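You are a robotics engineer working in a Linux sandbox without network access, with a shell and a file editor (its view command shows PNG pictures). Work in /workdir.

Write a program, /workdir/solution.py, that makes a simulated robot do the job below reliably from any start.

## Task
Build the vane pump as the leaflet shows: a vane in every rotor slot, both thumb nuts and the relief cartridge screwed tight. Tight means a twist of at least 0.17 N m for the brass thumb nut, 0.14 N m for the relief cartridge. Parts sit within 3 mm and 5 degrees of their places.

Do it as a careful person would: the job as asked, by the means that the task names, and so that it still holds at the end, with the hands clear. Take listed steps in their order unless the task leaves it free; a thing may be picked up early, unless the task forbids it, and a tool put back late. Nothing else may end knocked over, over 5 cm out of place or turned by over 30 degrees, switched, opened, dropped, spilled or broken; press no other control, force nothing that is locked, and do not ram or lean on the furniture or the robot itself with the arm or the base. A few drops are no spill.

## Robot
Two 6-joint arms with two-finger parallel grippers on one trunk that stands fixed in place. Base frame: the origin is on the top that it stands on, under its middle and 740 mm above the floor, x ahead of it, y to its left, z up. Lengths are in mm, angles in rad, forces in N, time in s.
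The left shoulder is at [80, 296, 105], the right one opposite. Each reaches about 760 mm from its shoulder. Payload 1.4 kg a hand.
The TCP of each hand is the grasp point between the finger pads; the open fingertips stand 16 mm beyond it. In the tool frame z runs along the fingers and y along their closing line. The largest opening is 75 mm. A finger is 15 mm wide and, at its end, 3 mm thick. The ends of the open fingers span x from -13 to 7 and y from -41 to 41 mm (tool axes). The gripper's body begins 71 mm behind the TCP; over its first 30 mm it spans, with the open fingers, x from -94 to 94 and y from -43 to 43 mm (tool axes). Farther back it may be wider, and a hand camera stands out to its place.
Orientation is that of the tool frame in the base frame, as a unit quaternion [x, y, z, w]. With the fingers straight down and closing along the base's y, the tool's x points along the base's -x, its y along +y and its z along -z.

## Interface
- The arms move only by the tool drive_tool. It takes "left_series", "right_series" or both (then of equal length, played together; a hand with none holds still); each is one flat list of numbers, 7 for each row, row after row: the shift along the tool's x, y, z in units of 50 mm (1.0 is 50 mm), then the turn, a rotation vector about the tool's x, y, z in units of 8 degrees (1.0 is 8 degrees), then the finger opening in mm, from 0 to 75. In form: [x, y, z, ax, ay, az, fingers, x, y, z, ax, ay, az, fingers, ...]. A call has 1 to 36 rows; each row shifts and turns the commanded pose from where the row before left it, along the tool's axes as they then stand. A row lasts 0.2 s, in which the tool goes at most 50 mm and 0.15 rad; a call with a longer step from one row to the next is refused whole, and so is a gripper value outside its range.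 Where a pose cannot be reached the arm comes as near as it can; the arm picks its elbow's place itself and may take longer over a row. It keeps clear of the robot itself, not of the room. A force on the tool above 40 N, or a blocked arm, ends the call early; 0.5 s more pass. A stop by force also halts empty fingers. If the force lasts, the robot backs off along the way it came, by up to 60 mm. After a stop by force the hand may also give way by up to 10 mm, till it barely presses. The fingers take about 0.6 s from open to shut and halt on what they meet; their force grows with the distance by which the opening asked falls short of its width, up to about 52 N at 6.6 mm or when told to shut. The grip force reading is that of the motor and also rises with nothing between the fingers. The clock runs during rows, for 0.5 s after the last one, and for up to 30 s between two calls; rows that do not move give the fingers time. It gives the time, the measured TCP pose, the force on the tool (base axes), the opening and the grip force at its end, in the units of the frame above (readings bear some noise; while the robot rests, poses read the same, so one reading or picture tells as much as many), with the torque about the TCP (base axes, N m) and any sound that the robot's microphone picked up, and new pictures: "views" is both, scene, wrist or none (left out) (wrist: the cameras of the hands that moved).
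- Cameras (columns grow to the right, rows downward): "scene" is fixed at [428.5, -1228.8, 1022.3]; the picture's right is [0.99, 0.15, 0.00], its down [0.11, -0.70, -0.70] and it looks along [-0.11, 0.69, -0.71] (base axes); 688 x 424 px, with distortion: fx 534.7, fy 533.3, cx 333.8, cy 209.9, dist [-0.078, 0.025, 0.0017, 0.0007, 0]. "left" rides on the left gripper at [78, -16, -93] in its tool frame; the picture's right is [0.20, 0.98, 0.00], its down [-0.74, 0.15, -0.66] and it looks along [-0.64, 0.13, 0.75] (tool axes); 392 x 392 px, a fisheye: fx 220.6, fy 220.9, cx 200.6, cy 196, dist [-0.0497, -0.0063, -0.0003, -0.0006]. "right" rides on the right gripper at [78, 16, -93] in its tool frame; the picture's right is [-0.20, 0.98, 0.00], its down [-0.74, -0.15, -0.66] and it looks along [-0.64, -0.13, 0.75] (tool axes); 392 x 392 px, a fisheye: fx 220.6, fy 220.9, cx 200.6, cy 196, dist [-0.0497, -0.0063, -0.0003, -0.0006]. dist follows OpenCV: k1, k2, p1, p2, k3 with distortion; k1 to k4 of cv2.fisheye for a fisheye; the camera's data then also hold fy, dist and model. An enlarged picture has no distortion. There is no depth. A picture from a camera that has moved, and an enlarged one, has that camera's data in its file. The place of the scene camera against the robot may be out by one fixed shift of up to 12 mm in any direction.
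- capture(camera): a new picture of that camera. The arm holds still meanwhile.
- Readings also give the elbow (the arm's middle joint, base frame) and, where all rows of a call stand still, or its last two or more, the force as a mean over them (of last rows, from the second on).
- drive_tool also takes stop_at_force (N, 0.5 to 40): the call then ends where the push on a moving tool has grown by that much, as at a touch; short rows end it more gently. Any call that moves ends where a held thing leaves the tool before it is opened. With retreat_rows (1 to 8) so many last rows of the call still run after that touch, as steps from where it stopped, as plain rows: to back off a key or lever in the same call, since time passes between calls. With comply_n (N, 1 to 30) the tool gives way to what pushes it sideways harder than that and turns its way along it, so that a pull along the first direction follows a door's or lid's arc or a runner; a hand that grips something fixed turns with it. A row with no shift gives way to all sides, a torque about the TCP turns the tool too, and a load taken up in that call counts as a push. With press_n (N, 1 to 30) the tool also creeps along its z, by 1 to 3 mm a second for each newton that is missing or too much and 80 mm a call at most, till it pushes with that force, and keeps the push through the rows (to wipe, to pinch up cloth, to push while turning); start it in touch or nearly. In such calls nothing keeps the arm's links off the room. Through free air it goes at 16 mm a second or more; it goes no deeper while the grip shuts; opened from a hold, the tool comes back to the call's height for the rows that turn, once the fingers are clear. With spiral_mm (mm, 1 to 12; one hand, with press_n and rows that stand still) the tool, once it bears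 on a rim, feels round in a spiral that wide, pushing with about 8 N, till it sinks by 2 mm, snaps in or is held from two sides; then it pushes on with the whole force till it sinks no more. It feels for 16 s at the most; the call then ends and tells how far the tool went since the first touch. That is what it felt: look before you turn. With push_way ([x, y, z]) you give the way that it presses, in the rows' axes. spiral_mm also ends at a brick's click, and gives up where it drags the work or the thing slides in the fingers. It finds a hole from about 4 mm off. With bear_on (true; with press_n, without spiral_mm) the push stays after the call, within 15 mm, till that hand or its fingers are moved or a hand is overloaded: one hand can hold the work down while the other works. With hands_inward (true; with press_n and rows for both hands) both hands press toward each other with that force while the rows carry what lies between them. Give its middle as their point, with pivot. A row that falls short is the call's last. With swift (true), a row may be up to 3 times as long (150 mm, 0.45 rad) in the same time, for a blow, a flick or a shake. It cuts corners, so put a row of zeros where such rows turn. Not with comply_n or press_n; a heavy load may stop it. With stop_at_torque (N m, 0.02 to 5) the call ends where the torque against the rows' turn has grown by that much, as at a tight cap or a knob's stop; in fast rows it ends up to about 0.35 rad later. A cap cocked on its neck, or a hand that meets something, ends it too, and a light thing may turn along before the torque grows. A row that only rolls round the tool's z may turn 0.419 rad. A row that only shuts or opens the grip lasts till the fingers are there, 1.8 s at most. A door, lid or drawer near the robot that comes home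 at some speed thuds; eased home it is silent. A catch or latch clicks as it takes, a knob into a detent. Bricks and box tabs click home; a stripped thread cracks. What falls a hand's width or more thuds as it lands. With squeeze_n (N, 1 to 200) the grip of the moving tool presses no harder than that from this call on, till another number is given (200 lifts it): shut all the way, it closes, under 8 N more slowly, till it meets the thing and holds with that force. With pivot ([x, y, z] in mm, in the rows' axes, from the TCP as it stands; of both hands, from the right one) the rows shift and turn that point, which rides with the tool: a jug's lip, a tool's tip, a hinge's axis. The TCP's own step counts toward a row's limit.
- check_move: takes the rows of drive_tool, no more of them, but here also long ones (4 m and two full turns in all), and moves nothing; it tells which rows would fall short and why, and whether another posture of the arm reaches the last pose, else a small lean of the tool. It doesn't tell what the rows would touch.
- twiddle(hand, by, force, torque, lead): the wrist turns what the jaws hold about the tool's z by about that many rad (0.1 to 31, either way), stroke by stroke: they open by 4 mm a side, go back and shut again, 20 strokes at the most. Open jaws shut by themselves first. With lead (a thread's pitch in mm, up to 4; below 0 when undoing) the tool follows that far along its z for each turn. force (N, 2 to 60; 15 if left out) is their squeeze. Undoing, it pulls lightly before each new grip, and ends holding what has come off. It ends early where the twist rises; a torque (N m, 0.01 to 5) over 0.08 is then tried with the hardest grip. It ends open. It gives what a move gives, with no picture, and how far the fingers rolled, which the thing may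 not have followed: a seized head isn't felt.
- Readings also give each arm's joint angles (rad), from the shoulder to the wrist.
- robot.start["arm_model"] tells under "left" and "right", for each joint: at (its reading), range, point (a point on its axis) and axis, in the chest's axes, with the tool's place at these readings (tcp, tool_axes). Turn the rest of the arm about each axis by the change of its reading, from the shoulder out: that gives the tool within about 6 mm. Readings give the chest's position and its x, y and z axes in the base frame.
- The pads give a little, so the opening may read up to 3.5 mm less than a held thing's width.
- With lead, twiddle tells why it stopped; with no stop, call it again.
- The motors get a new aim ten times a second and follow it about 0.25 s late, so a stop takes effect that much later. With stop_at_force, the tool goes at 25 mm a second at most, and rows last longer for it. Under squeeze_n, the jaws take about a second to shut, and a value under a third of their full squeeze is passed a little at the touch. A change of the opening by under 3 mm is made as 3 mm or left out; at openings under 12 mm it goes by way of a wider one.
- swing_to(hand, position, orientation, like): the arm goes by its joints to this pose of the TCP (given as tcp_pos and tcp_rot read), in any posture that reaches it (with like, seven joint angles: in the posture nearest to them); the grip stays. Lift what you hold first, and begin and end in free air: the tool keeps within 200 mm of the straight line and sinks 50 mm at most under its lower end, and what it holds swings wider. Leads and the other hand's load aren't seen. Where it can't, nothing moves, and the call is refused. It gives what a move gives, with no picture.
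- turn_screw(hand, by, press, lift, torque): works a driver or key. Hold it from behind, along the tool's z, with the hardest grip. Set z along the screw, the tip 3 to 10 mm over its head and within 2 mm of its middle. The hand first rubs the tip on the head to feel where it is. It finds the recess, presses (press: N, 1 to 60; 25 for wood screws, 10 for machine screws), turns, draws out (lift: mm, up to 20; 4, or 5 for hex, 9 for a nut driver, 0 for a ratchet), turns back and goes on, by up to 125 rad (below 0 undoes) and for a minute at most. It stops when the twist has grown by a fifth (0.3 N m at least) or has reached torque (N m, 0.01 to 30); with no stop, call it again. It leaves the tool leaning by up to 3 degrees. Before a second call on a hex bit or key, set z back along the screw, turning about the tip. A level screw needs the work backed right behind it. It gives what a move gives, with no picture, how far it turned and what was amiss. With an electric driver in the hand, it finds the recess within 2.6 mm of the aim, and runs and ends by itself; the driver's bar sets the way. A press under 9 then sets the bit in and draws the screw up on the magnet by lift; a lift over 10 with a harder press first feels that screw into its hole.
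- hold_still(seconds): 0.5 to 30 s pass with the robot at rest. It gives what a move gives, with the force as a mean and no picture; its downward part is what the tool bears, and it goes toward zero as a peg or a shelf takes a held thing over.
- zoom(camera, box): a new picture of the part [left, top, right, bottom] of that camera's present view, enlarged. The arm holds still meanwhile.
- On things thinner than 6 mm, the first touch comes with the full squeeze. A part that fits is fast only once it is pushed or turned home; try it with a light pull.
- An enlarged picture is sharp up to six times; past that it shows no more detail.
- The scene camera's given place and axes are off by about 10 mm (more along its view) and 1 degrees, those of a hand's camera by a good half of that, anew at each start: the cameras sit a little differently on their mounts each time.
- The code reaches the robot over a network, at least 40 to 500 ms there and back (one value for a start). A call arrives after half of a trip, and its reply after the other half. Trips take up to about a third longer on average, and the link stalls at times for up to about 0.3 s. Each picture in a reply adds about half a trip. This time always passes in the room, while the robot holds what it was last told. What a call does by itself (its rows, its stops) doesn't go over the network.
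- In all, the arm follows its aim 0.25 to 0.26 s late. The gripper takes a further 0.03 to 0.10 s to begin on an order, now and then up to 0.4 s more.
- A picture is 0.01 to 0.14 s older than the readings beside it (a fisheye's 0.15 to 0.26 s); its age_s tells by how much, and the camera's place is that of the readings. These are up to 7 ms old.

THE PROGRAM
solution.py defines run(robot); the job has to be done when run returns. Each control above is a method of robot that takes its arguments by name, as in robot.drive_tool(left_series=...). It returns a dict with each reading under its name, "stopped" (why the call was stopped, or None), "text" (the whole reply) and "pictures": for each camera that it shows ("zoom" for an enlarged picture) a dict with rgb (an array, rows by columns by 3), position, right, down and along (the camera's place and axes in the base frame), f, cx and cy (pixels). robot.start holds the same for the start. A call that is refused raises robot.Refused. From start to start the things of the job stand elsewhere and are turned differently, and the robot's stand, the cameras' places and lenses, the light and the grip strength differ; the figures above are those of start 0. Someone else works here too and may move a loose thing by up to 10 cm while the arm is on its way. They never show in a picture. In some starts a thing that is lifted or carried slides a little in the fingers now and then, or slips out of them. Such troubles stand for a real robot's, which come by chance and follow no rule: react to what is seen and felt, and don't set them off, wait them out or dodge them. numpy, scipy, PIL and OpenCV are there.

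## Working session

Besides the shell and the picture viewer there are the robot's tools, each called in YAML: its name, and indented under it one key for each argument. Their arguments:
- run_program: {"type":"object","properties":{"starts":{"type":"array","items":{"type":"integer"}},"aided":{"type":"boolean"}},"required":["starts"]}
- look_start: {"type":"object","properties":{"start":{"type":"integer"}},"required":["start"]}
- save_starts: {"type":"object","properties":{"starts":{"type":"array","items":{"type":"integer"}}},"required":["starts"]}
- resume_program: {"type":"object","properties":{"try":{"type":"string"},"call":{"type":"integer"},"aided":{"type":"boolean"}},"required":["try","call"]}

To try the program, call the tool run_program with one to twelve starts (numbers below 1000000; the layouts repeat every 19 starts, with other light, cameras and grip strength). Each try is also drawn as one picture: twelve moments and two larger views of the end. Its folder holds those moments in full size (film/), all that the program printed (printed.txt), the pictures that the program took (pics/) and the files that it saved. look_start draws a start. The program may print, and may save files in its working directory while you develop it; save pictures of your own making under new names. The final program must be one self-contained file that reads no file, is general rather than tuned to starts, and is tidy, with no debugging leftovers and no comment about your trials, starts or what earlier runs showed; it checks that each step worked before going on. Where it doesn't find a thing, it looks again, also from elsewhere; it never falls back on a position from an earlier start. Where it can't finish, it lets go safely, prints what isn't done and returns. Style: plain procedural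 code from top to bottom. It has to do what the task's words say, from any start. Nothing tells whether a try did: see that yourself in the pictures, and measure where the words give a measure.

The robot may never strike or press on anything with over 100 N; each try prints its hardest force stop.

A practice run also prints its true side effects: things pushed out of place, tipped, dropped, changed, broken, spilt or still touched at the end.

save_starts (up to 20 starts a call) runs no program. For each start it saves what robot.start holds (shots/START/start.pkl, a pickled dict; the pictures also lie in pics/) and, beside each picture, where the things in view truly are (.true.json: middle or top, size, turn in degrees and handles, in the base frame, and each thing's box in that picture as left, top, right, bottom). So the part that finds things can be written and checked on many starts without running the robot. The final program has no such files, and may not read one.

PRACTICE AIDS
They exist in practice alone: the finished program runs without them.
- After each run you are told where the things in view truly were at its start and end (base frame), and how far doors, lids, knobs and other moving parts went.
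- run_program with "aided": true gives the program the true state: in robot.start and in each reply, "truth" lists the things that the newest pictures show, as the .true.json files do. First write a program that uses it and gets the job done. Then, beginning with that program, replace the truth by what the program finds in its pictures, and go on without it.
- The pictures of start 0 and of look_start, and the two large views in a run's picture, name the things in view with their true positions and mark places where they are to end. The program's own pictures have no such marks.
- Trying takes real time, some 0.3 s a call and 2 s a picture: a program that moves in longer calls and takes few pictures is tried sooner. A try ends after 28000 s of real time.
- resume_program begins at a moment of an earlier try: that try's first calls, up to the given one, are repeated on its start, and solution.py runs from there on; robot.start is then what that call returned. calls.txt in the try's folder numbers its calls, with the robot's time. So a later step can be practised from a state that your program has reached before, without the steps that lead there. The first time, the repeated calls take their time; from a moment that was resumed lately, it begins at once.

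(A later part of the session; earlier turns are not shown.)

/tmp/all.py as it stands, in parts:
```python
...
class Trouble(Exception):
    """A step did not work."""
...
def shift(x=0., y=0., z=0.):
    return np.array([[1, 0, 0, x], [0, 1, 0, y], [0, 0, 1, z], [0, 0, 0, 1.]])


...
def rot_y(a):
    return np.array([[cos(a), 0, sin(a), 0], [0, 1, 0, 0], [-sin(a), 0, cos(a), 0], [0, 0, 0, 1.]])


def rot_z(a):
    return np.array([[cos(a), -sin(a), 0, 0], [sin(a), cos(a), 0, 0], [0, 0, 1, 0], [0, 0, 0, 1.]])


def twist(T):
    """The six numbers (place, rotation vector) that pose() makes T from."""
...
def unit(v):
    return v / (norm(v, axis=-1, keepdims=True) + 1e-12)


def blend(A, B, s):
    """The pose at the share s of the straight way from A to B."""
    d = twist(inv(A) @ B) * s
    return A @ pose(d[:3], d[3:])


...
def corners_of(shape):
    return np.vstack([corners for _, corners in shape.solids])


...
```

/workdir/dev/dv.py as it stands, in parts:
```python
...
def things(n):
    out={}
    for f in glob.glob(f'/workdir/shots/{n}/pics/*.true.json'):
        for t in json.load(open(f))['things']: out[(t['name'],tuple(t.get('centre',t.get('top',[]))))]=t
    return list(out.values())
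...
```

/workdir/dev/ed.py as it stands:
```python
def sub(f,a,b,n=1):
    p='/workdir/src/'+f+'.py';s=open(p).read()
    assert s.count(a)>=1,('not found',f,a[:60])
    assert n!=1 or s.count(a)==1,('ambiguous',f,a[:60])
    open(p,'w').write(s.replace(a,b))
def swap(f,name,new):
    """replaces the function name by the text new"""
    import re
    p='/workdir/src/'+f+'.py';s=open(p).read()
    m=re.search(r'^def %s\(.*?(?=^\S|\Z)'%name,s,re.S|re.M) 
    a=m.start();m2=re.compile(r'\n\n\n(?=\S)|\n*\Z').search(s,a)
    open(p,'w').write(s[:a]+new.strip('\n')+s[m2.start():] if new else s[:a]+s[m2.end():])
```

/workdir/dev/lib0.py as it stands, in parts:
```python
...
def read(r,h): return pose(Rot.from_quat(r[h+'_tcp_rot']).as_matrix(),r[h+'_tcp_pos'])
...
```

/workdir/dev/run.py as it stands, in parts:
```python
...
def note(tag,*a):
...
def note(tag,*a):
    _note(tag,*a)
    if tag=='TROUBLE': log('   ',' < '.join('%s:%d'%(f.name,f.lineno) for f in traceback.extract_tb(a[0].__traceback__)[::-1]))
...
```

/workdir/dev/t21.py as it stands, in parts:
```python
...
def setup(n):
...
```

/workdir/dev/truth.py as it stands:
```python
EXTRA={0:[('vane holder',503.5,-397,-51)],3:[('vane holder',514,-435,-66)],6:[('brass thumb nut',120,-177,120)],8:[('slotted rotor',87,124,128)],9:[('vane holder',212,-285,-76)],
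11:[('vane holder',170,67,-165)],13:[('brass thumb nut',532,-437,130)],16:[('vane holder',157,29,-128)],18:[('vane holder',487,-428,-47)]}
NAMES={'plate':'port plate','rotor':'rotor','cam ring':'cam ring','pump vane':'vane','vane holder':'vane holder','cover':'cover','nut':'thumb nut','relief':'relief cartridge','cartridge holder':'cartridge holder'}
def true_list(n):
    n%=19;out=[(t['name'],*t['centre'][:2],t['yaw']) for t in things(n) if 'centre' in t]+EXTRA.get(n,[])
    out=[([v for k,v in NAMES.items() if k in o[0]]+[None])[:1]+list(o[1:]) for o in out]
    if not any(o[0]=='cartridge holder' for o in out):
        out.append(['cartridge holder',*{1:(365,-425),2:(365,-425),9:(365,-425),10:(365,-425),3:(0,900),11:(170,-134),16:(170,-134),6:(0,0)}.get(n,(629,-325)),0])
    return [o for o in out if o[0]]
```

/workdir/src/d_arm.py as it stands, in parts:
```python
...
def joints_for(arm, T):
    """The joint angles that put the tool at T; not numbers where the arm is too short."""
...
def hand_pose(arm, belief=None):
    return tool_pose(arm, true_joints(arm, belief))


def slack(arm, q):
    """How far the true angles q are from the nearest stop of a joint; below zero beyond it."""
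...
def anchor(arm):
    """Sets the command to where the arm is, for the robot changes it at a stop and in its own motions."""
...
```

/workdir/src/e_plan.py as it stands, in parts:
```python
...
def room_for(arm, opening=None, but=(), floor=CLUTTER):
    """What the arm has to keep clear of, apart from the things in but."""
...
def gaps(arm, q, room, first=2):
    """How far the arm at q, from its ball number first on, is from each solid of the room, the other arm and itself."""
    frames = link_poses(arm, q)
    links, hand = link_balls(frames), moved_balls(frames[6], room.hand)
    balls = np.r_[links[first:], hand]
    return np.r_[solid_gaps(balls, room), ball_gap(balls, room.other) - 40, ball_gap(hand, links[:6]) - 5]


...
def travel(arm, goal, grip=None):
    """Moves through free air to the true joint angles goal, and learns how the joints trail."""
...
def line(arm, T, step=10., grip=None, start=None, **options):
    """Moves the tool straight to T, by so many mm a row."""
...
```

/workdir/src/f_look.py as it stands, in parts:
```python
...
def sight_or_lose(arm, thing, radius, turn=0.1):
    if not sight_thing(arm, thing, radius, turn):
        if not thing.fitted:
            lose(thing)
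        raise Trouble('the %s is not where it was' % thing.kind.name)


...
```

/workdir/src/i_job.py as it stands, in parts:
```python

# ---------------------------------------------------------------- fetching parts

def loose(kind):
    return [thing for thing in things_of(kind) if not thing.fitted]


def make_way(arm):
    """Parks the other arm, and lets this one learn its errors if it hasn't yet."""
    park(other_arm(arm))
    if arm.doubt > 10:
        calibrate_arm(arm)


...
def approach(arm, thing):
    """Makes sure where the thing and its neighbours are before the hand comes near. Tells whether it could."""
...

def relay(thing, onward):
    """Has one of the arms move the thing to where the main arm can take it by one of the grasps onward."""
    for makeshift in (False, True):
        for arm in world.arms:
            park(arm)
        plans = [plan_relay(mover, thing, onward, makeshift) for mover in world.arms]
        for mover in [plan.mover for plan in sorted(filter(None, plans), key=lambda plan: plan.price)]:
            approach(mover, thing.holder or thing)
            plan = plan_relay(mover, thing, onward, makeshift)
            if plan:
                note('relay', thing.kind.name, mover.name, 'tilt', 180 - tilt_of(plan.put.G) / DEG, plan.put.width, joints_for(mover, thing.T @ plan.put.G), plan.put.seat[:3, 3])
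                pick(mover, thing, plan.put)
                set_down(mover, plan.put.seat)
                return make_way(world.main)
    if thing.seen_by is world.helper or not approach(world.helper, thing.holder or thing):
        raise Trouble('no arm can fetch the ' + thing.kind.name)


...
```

View /workdir/v/a.png

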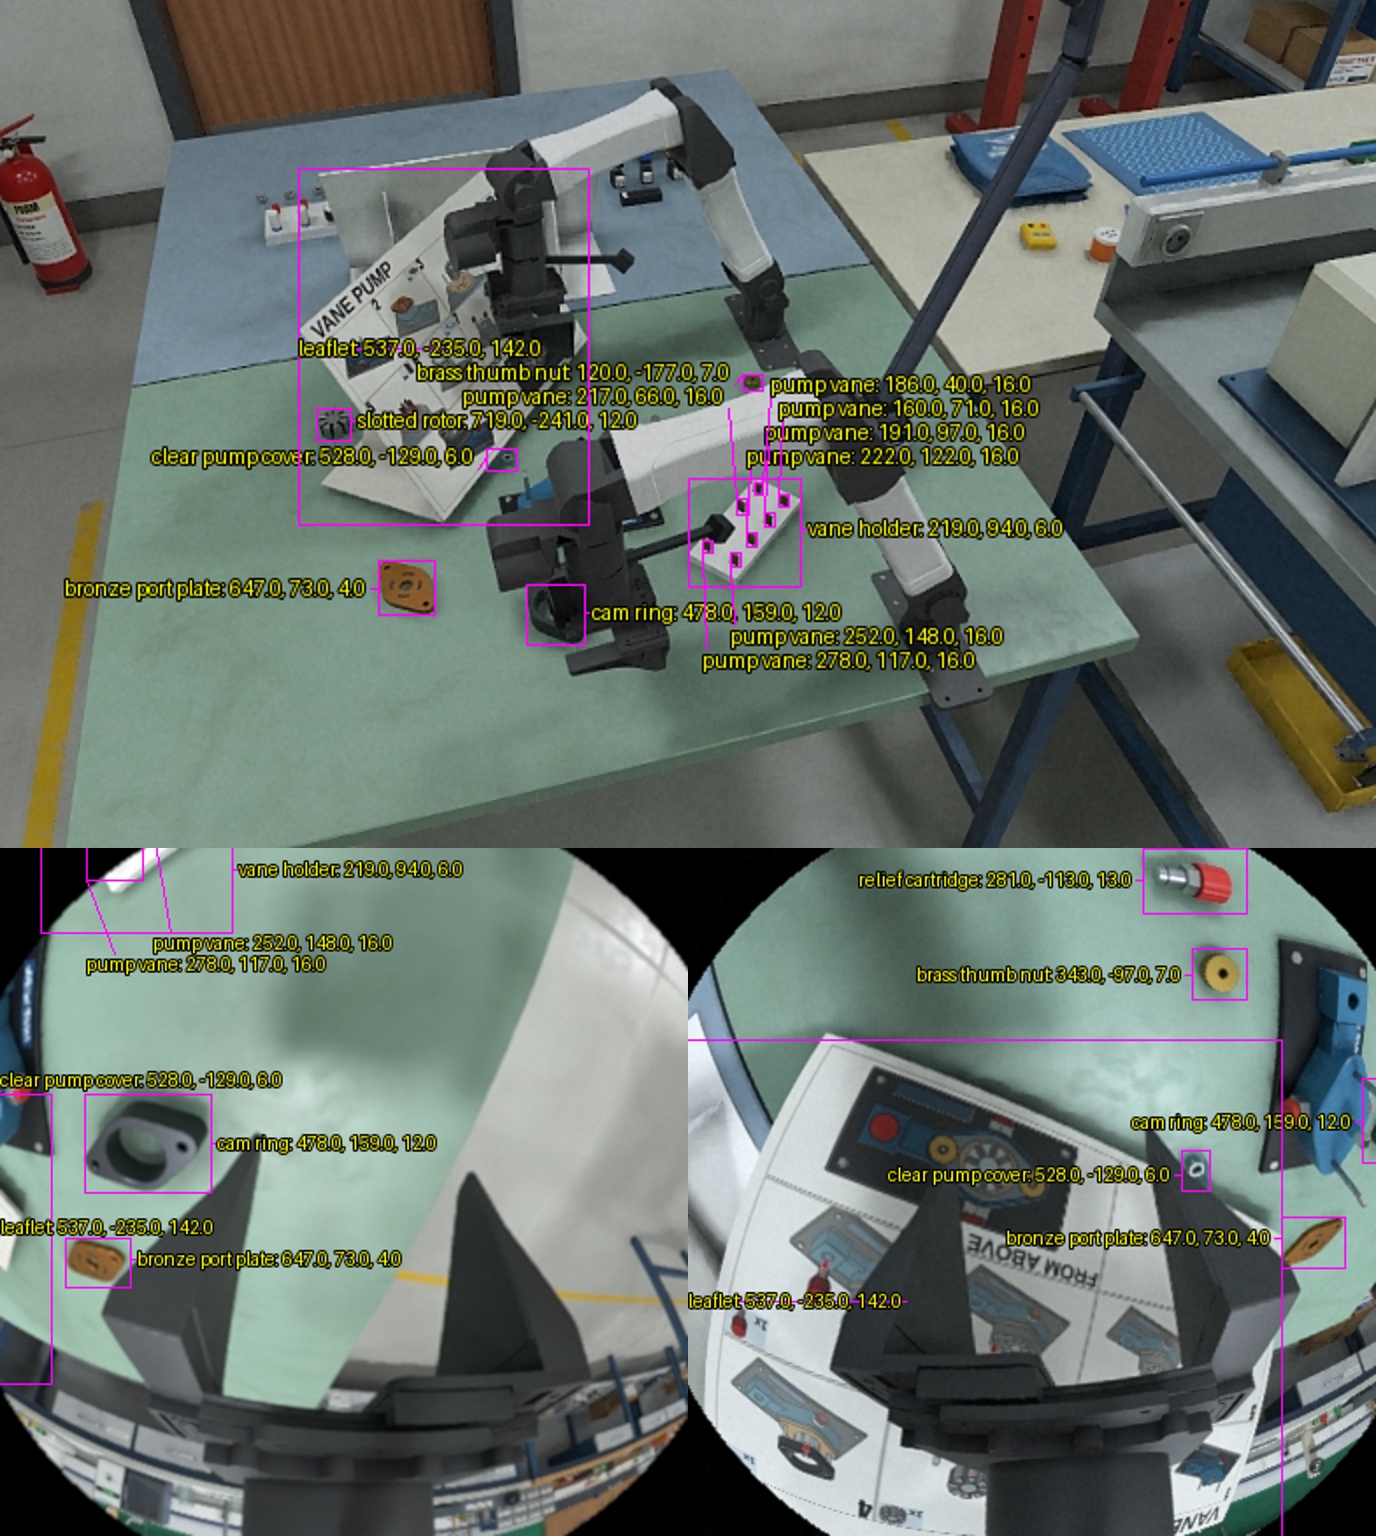

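```bash
cd /workdir; cat > /tmp/e.py <<'E'
exec(open('/workdir/dev/ed.py').read())
sub('i_job','''def relay(thing, onward):''','''def fingertips_on(arm, thing, lean, roll):
    """The tool's pose for the shut fingertips to touch the middle of the thing's top."""
    top = thing.T[:3, 3] + corners_of(thing.kind.shape)[:, 2].max() * UP
    bearing = np.arctan2(*(top - arm.base)[1::-1])
    return shift(*top) @ rot_z(bearing) @ rot_y(-lean) @ rot_z(roll) @ DOWN @ shift(0, 0, -16)


def drag(arm, thing):
    """Draws a thing that is too far to grip toward the arm, by pressing on its top. Tells whether it could try."""
    room = room_for(arm, 0, [thing], 0)
    pull = shift(*(-90 * unit((thing.T[:3, 3] - arm.base) * [1, 1, 0])))
    for lean, roll in product(np.arange(0.5, 1.1, 0.05), (0, 1.2, -1.2, 1.57, -1.57)):
        T = fingertips_on(arm, thing, lean, roll)
        postures = [joints_for(arm, U @ T) for U in (shift(0, 0, 45), np.eye(4), pull)]
        if all(slack(arm, q) > 0.15 and gaps(arm, q, room).min() > 4 for q in postures):
            break
    else:
        return False
    note('drag', lean, roll, postures[1])
    make_way(arm)
    anchor(arm)
    travel(arm, postures[0], 0)
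    sight_or_lose(arm, thing, 8 + thing.doubt)
    T = fingertips_on(arm, thing, lean, roll)
    line(arm, shift(0, 0, 8) @ T, 8)
    line(arm, shift(0, 0, -PRESS) @ T, 4, start=shift(0, 0, 8) @ T)
    note('pressed', twist(inv(T) @ hand_pose(arm)), world.reply[arm.name + '_contact_force'])
    line(arm, pull @ shift(0, 0, -PRESS) @ T, 5, start=shift(0, 0, -PRESS) @ T)
    note('dragged', twist(inv(pull @ T) @ hand_pose(arm)), world.reply[arm.name + '_contact_force'])
    line(arm, pull @ shift(0, 0, 45) @ T, 8, start=pull @ shift(0, 0, -PRESS) @ T)
    thing.T, thing.doubt = blend(thing.T, pull @ thing.T, 0.6), 25.
    return True


def relay(thing, onward):''')
sub('i_job','''    if thing.seen_by is world.helper or not approach(world.helper, thing.holder or thing):
        raise Trouble('no arm can fetch the ' + thing.kind.name)
''','''    nearest = min(world.arms, key=lambda arm: norm(thing.T[:3, 3] - arm.base))
    if norm(thing.T[:3, 3] - nearest.base) > 560 and thing.holder is None and drag(nearest, thing):
        return
    if thing.seen_by is world.helper or not approach(world.helper, thing.holder or thing):
        raise Trouble('no arm can fetch the ' + thing.kind.name)
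''')
sub('i_job','''# ---------------------------------------------------------------- fetching parts
''','''# ---------------------------------------------------------------- fetching parts

PRESS = 40.  # the soft arm presses with a few newtons when it is sent so far below what it touches

''')
E
python /tmp/e.py; cat > dev/t54.py <<'E'
exec(open('/workdir/dev/t21.py').read().split("if __name__")[0])
setup(16);arm=world.main;thing=loose(COVER)[0];world.things.remove(loose(RING)[0])
room = room_for(arm, 0, [thing], 0)
for lean, roll in product(np.arange(0.7, 1.1, 0.05), (0, 1.2, -1.2, 1.57, -1.57)):
    T = fingertips_on(arm, thing, lean, roll)
    P=[joints_for(arm,U@T) for U in (shift(0,0,45),np.eye(4),shift(0,0,-40),shift(-90))]
    if not np.isnan(P[1][0]): print('%.2f %.2f'%(lean,roll),np.array([slack(arm,q) for q in P]),np.array([gaps(arm,q,room).min() for q in P]),P[1])
E
python dev/t54.py
```

```text
0.80 1.57 [-1.    0.3   0.39  0.53] [   nan  10.34 -29.66  10.34] [ 0.18  1.22  0.62  0.51 -0.06  1.52]
0.80 -1.57 [-1.    0.3   0.39  0.5 ] [   nan  10.34 -29.66  10.34] [ 0.03  1.22  0.62  0.51  0.06 -1.52]
0.85 1.20 [-1.    0.26  0.36  0.89] [   nan   9.12 -30.88   9.12] [ 0.18  1.23  0.58  0.48 -0.05  1.15]
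0.85 -1.20 [-1.    0.26  0.36  0.86] [   nan   9.12 -30.88   9.12] [ 0.03  1.23  0.58  0.48  0.05 -1.15]
0.85 1.57 [0.32 0.47 0.5  0.52] [ 24.74  10.24 -29.76  10.24] [ 0.18  1.15  0.79  0.36 -0.06  1.52]
0.85 -1.57 [0.32 0.47 0.5  0.5 ] [ 25.29  10.24 -29.76  10.24] [ 0.03  1.15  0.79  0.36  0.06 -1.52]
0.90 1.20 [0.28 0.44 0.51 0.89] [ 24.29   8.98 -31.02   8.98] [ 0.18  1.16  0.76  0.32 -0.06  1.16]
0.90 -1.20 [0.28 0.44 0.51 0.86] [ 24.8    8.98 -31.02   8.98] [ 0.03  1.16  0.76  0.32  0.06 -1.16]
0.90 1.57 [0.49 0.5  0.5  0.52] [ 26.63  10.15 -29.85  10.15] [ 0.18  1.11  0.91  0.23 -0.06  1.52]
0.90 -1.57 [0.49 0.5  0.5  0.5 ] [ 27.17  10.15 -29.85  10.15] [ 0.03  1.11  0.91  0.23  0.06 -1.52]
0.95 0.00 [-1.    0.29  0.4   1.16] [   nan -11.99 -51.99 -11.99] [0.1  1.21 0.61 0.37 0.   0.  ]
0.95 1.20 [0.46 0.57 0.62 0.88] [ 26.44   8.84 -31.16   8.84] [ 0.18  1.11  0.89  0.19 -0.06  1.16]
0.95 -1.20 [0.46 0.57 0.62 0.86] [ 26.94   8.84 -31.16   8.84] [ 0.03  1.11  0.89  0.19  0.06 -1.16]
0.95 1.57 [0.5  0.5  0.5  0.52] [ 27.75  10.06 -29.94  10.06] [ 0.18  1.08  1.01  0.11 -0.06  1.52]
0.95 -1.57 [0.5  0.5  0.5  0.49] [ 28.29  10.06 -29.94  10.06] [ 0.02  1.08  1.01  0.11  0.06 -1.52]
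1.00 0.00 [0.31 0.47 0.54 1.23] [ 25.37 -18.65 -58.65 -18.65] [ 0.1   1.14  0.79  0.22 -0.    0.  ]
1.00 1.20 [0.59 0.67 0.71 0.88] [ 27.67   8.71 -31.29   8.71] [ 0.18  1.08  0.99  0.07 -0.06  1.16]
1.00 -1.20 [0.59 0.67 0.71 0.86] [ 28.16   8.71 -31.29   8.71] [ 0.03  1.08  0.99  0.07  0.06 -1.16]
1.00 1.57 [0.49 0.49 0.49 0.51] [ 28.47   9.97 -30.03   9.97] [ 0.18  1.06  1.09 -0.01 -0.07  1.53]
1.00 -1.57 [0.49 0.49 0.49 0.49] [ 29.01   9.97 -30.03   9.97] [ 0.02  1.06  1.09 -0.01  0.07 -1.53]
1.05 0.00 [0.49 0.6  0.65 1.26] [ 19.7 -25.3 -65.3 -25.3] [ 0.1   1.09  0.92  0.08 -0.   -0.  ]
1.05 1.20 [0.69 0.76 0.78 0.87] [ 28.45   8.58 -31.42   8.58] [ 0.18  1.06  1.08 -0.05 -0.06  1.16]
1.05 -1.20 [0.69 0.76 0.78 0.85] [ 28.95   4.78 -35.22   4.78] [ 0.03  1.06  1.08 -0.05  0.06 -1.16]
1.05 1.57 [0.49 0.49 0.49 0.51] [ 28.93   9.88 -30.12   9.88] [ 0.18  1.05  1.16 -0.11 -0.07  1.53]
1.05 -1.57 [0.49 0.49 0.49 0.49] [ 29.47   9.88 -30.12   9.88] [ 0.02  1.05  1.16 -0.11  0.07 -1.53]
1.10 0.00 [0.62 0.7  0.74 1.15] [ 13.09 -31.91 -71.91 -31.91] [ 0.1   1.06  1.02 -0.04 -0.   -0.  ]
1.10 1.20 [0.78 0.83 0.84 0.87] [ 28.96   8.46 -31.54   8.46] [ 0.18  1.05  1.15 -0.15 -0.07  1.17]
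1.10 -1.20 [0.78 0.83 0.84 0.85] [ 29.45  -1.01 -41.01  -1.01] [ 0.03  1.05  1.15 -0.15  0.07 -1.17]
1.10 1.57 [0.49 0.49 0.49 0.5 ] [ 29.2    9.68 -30.32   9.68] [ 0.19  1.04  1.22 -0.22 -0.07  1.53]
1.10 -1.57 [0.49 0.49 0.49 0.48] [ 29.74   9.68 -30.32   9.68] [ 0.02  1.04  1.22 -0.22  0.07 -1.53]
```

```bash
cd /workdir; wc -l src/*.py; cat solution.py; cat dev/run.py; ls runs | tail -15
```

```text
   221 src/a_geo.py
   179 src/b_shapes.py
   181 src/c_vision.py
   156 src/d_arm.py
   272 src/e_plan.py
   313 src/f_look.py
   180 src/g_find.py
   269 src/h_hand.py
   240 src/i_job.py
   148 src/j_screw.py
    86 src/k_run.py
  2245 total
exec(open('/workdir/dev/run.py').read())
run=guarded(_run)
# shared by development programs
import sys,os,glob,pickle,time,json,traceback
for _f in sorted(glob.glob('/workdir/src/*.py')): exec(compile(open(_f).read(),_f,'exec'),globals())
import types;_m=types.ModuleType('recmod');_m.Record=Record;Record.__module__='recmod';sys.modules['recmod']=_m
np.set_printoptions(precision=2,suppress=True,linewidth=220)
START=int(os.getcwd().split('start')[-1].split('_')[0]) if 'start' in os.getcwd() else -1
_log=open('log.txt','w') if START>=0 else sys.stdout
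def log(*a): print('%6.1f'%getattr(world,'reply',{}).get('clock',0),*a,file=_log,flush=True)
KEEP=[];REC=[];NV=[0]
def pack(view): return dict(rgb=cv2.imencode('.png',view.rgb)[1],T=view.T,f=view.f,centre=view.centre)
def keep(tag,view,arm,**kw):
    NV[0]+=1
    with open('keep.pkl','ab') as f:
        pickle.dump(dict(tag=tag,n=NV[0],view=pack(view),h=arm.name,hand=hand_pose(arm),read=arm.read,play=arm.play,mount=arm.mount,width=arm.width,belief=world.belief,
          things=[(t.kind.name,t.T,t.doubt) for t in world.things],truth=world.reply.get('truth'),clock=world.reply['clock'],**kw),f)
def dump(**kw): pickle.dump(dict(rec=REC,**kw),open('data.pkl','wb'))
def truthT(t): return pose([t['centre'][0],t['centre'][1],t['foot_top_z'][0]],(0,0,t['yaw']*DEG))
def dt(A,B): return twist(inv(A)@B)*[1,1,1,57.3,57.3,57.3]
def note(tag,*a):
    if tag=='first':
        sights,pumps,leaflets=a
        log('pumps',[('%.2f'%p.score,int(p.length),p.T[:3,3].round(),round(yaw_of(p.T)/DEG)) for p in pumps])
        log('leafs',[('%.2f'%p.score,int(p.length),p.T[:3,3].round(),round(yaw_of(p.T)/DEG)) for p in leaflets])
        for (v,_),arm in zip(sights,world.arms+world.arms): keep('first',v,arm)
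    elif len(a)==4 and hasattr(a[1],'rgb'):
        arm,view,found,T=a
        keep(tag,view,arm,T=found.T,T0=T,score=found.score)
        log('#%d'%NV[0],tag,arm.name[0],'f%d'%view.f,'score %.2f'%found.score,'len %d'%found.length,dt(T,found.T))
    elif tag=='red': log('red',*a) if 1.08<a[1]<1.25 or 4<a[0]<16 and a[1]<1.25 else None
    else: log(tag,*a)
_send=send
def send(arm,aims,grip=None,**o):
    r0,a0=arm.read,arm.aim
    r=_send(arm,aims,grip,**o)
    REC.append(dict(h=arm.name,a0=a0,aims=np.array(aims),r0=r0,r1=arm.read,heading=arm.heading,clock=r['clock'],o=o,F=r[arm.name+'_contact_force'],held=arm.held is not None))
    if r['stopped']: log('STOPPED',r['stopped'])
    return r
def start_things(n):
    out={}
    for f in glob.glob(f'/workdir/shots/{n%19}/pics/*.true.json'):
        for t in json.load(open(f))['things']: out[(t['name'],tuple(t.get('centre',t.get('top',[]))))]=t
    return list(out.values())
def guarded(body):
    def run(robot):
        try: body(robot)
        except Exception: log(traceback.format_exc());print(traceback.format_exc()[-700:])
        log('cpu',time.process_time());dump()
    return run
class Counting:
    def __init__(s,robot,n=0): s.r=robot;s.n=n;s.start=robot.start;s.Refused=robot.Refused
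    def __getattr__(s,k):
        f=getattr(s.r,k)
        def g(**kw):
            s.n+=1
            return f(**kw)
        return g
ALLK={k:v for k,v in globals().items() if isinstance(v,Record) and hasattr(v,'blocks')}
class Pk(pickle.Pickler):
    def persistent_id(s,o):
        if isinstance(o,Counting): return 'robot'
        if isinstance(o,Record):
            for k,v in ALLK.items():
                if o is v: return k
def checkpoint(name,**kw):
    with open(f'ck_{name}.pkl','wb') as f: Pk(f).dump((vars(world),world.robot.n,kw))
    log('CHECKPOINT',name,'call',world.robot.n)
def restore(robot,path):
    class Un(pickle.Unpickler):
        def persistent_load(s,k): return robot if k=='robot' else ALLK[k]
    w,robot.n,kw=Un(open('/workdir/runs/'+path,'rb')).load()
    vars(world).update(w);log('restored',robot.start['clock'],world.reply['clock'])
    return Record(**kw)
def guarded(body):
    def run(robot):
        try: body(Counting(robot))
        except Exception: log(traceback.format_exc());print(traceback.format_exc()[-500:])
        log('cpu',time.process_time());dump()
    return run
def truth_of(name): return [(t['centre'],t['yaw'],t['tilt']) for t in world.reply.get('truth',{}).get('things',[]) if name in t['name']] if isinstance(world.reply.get('truth'),dict) else [(t['centre'],t['yaw'],t['tilt']) for t in world.reply.get('truth') or [] if name in t['name']]

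_attempt=attempt;_run=run;NSTEP=[0]
def attempt(step,*a):
    checkpoint('s%d'%NSTEP[0]);log('STEP',NSTEP[0],step.__name__,[getattr(x,'name',x) for x in a]);NSTEP[0]+=1
    return _attempt(step,*a)
_note=note
def note(tag,*a):
    _note(tag,*a)
    if tag=='TROUBLE': log('   ',' < '.join('%s:%d'%(f.name,f.lineno) for f in traceback.extract_tb(a[0].__traceback__)[::-1]))
def go_on(robot,path,last=99):
    restore(robot,path);k=NSTEP[0]=int(path.split('_s')[-1][:-4])
    for name,*st in STEPS[k:last+1]:
        if not attempt(*st): print('Not done',name);break
    attempt(withdraw)
class Abort(Exception): pass
NT=[0];LIMIT=dict(troubles=6,clock=2700)
_note2=note
def note(tag,*a):
    _note2(tag,*a)
    NT[0]+=tag=='TROUBLE'
    if NT[0]>=LIMIT['troubles'] or world.reply['clock']>LIMIT['clock']: raise Abort('dev abort')
028_start59
028_start68
029_start57
029_start60
029_start61
029_start64
029_start65
029_start66
029_start67
029_start70
029_start72
029_start74
029_start75
029_start87
030_start25
```

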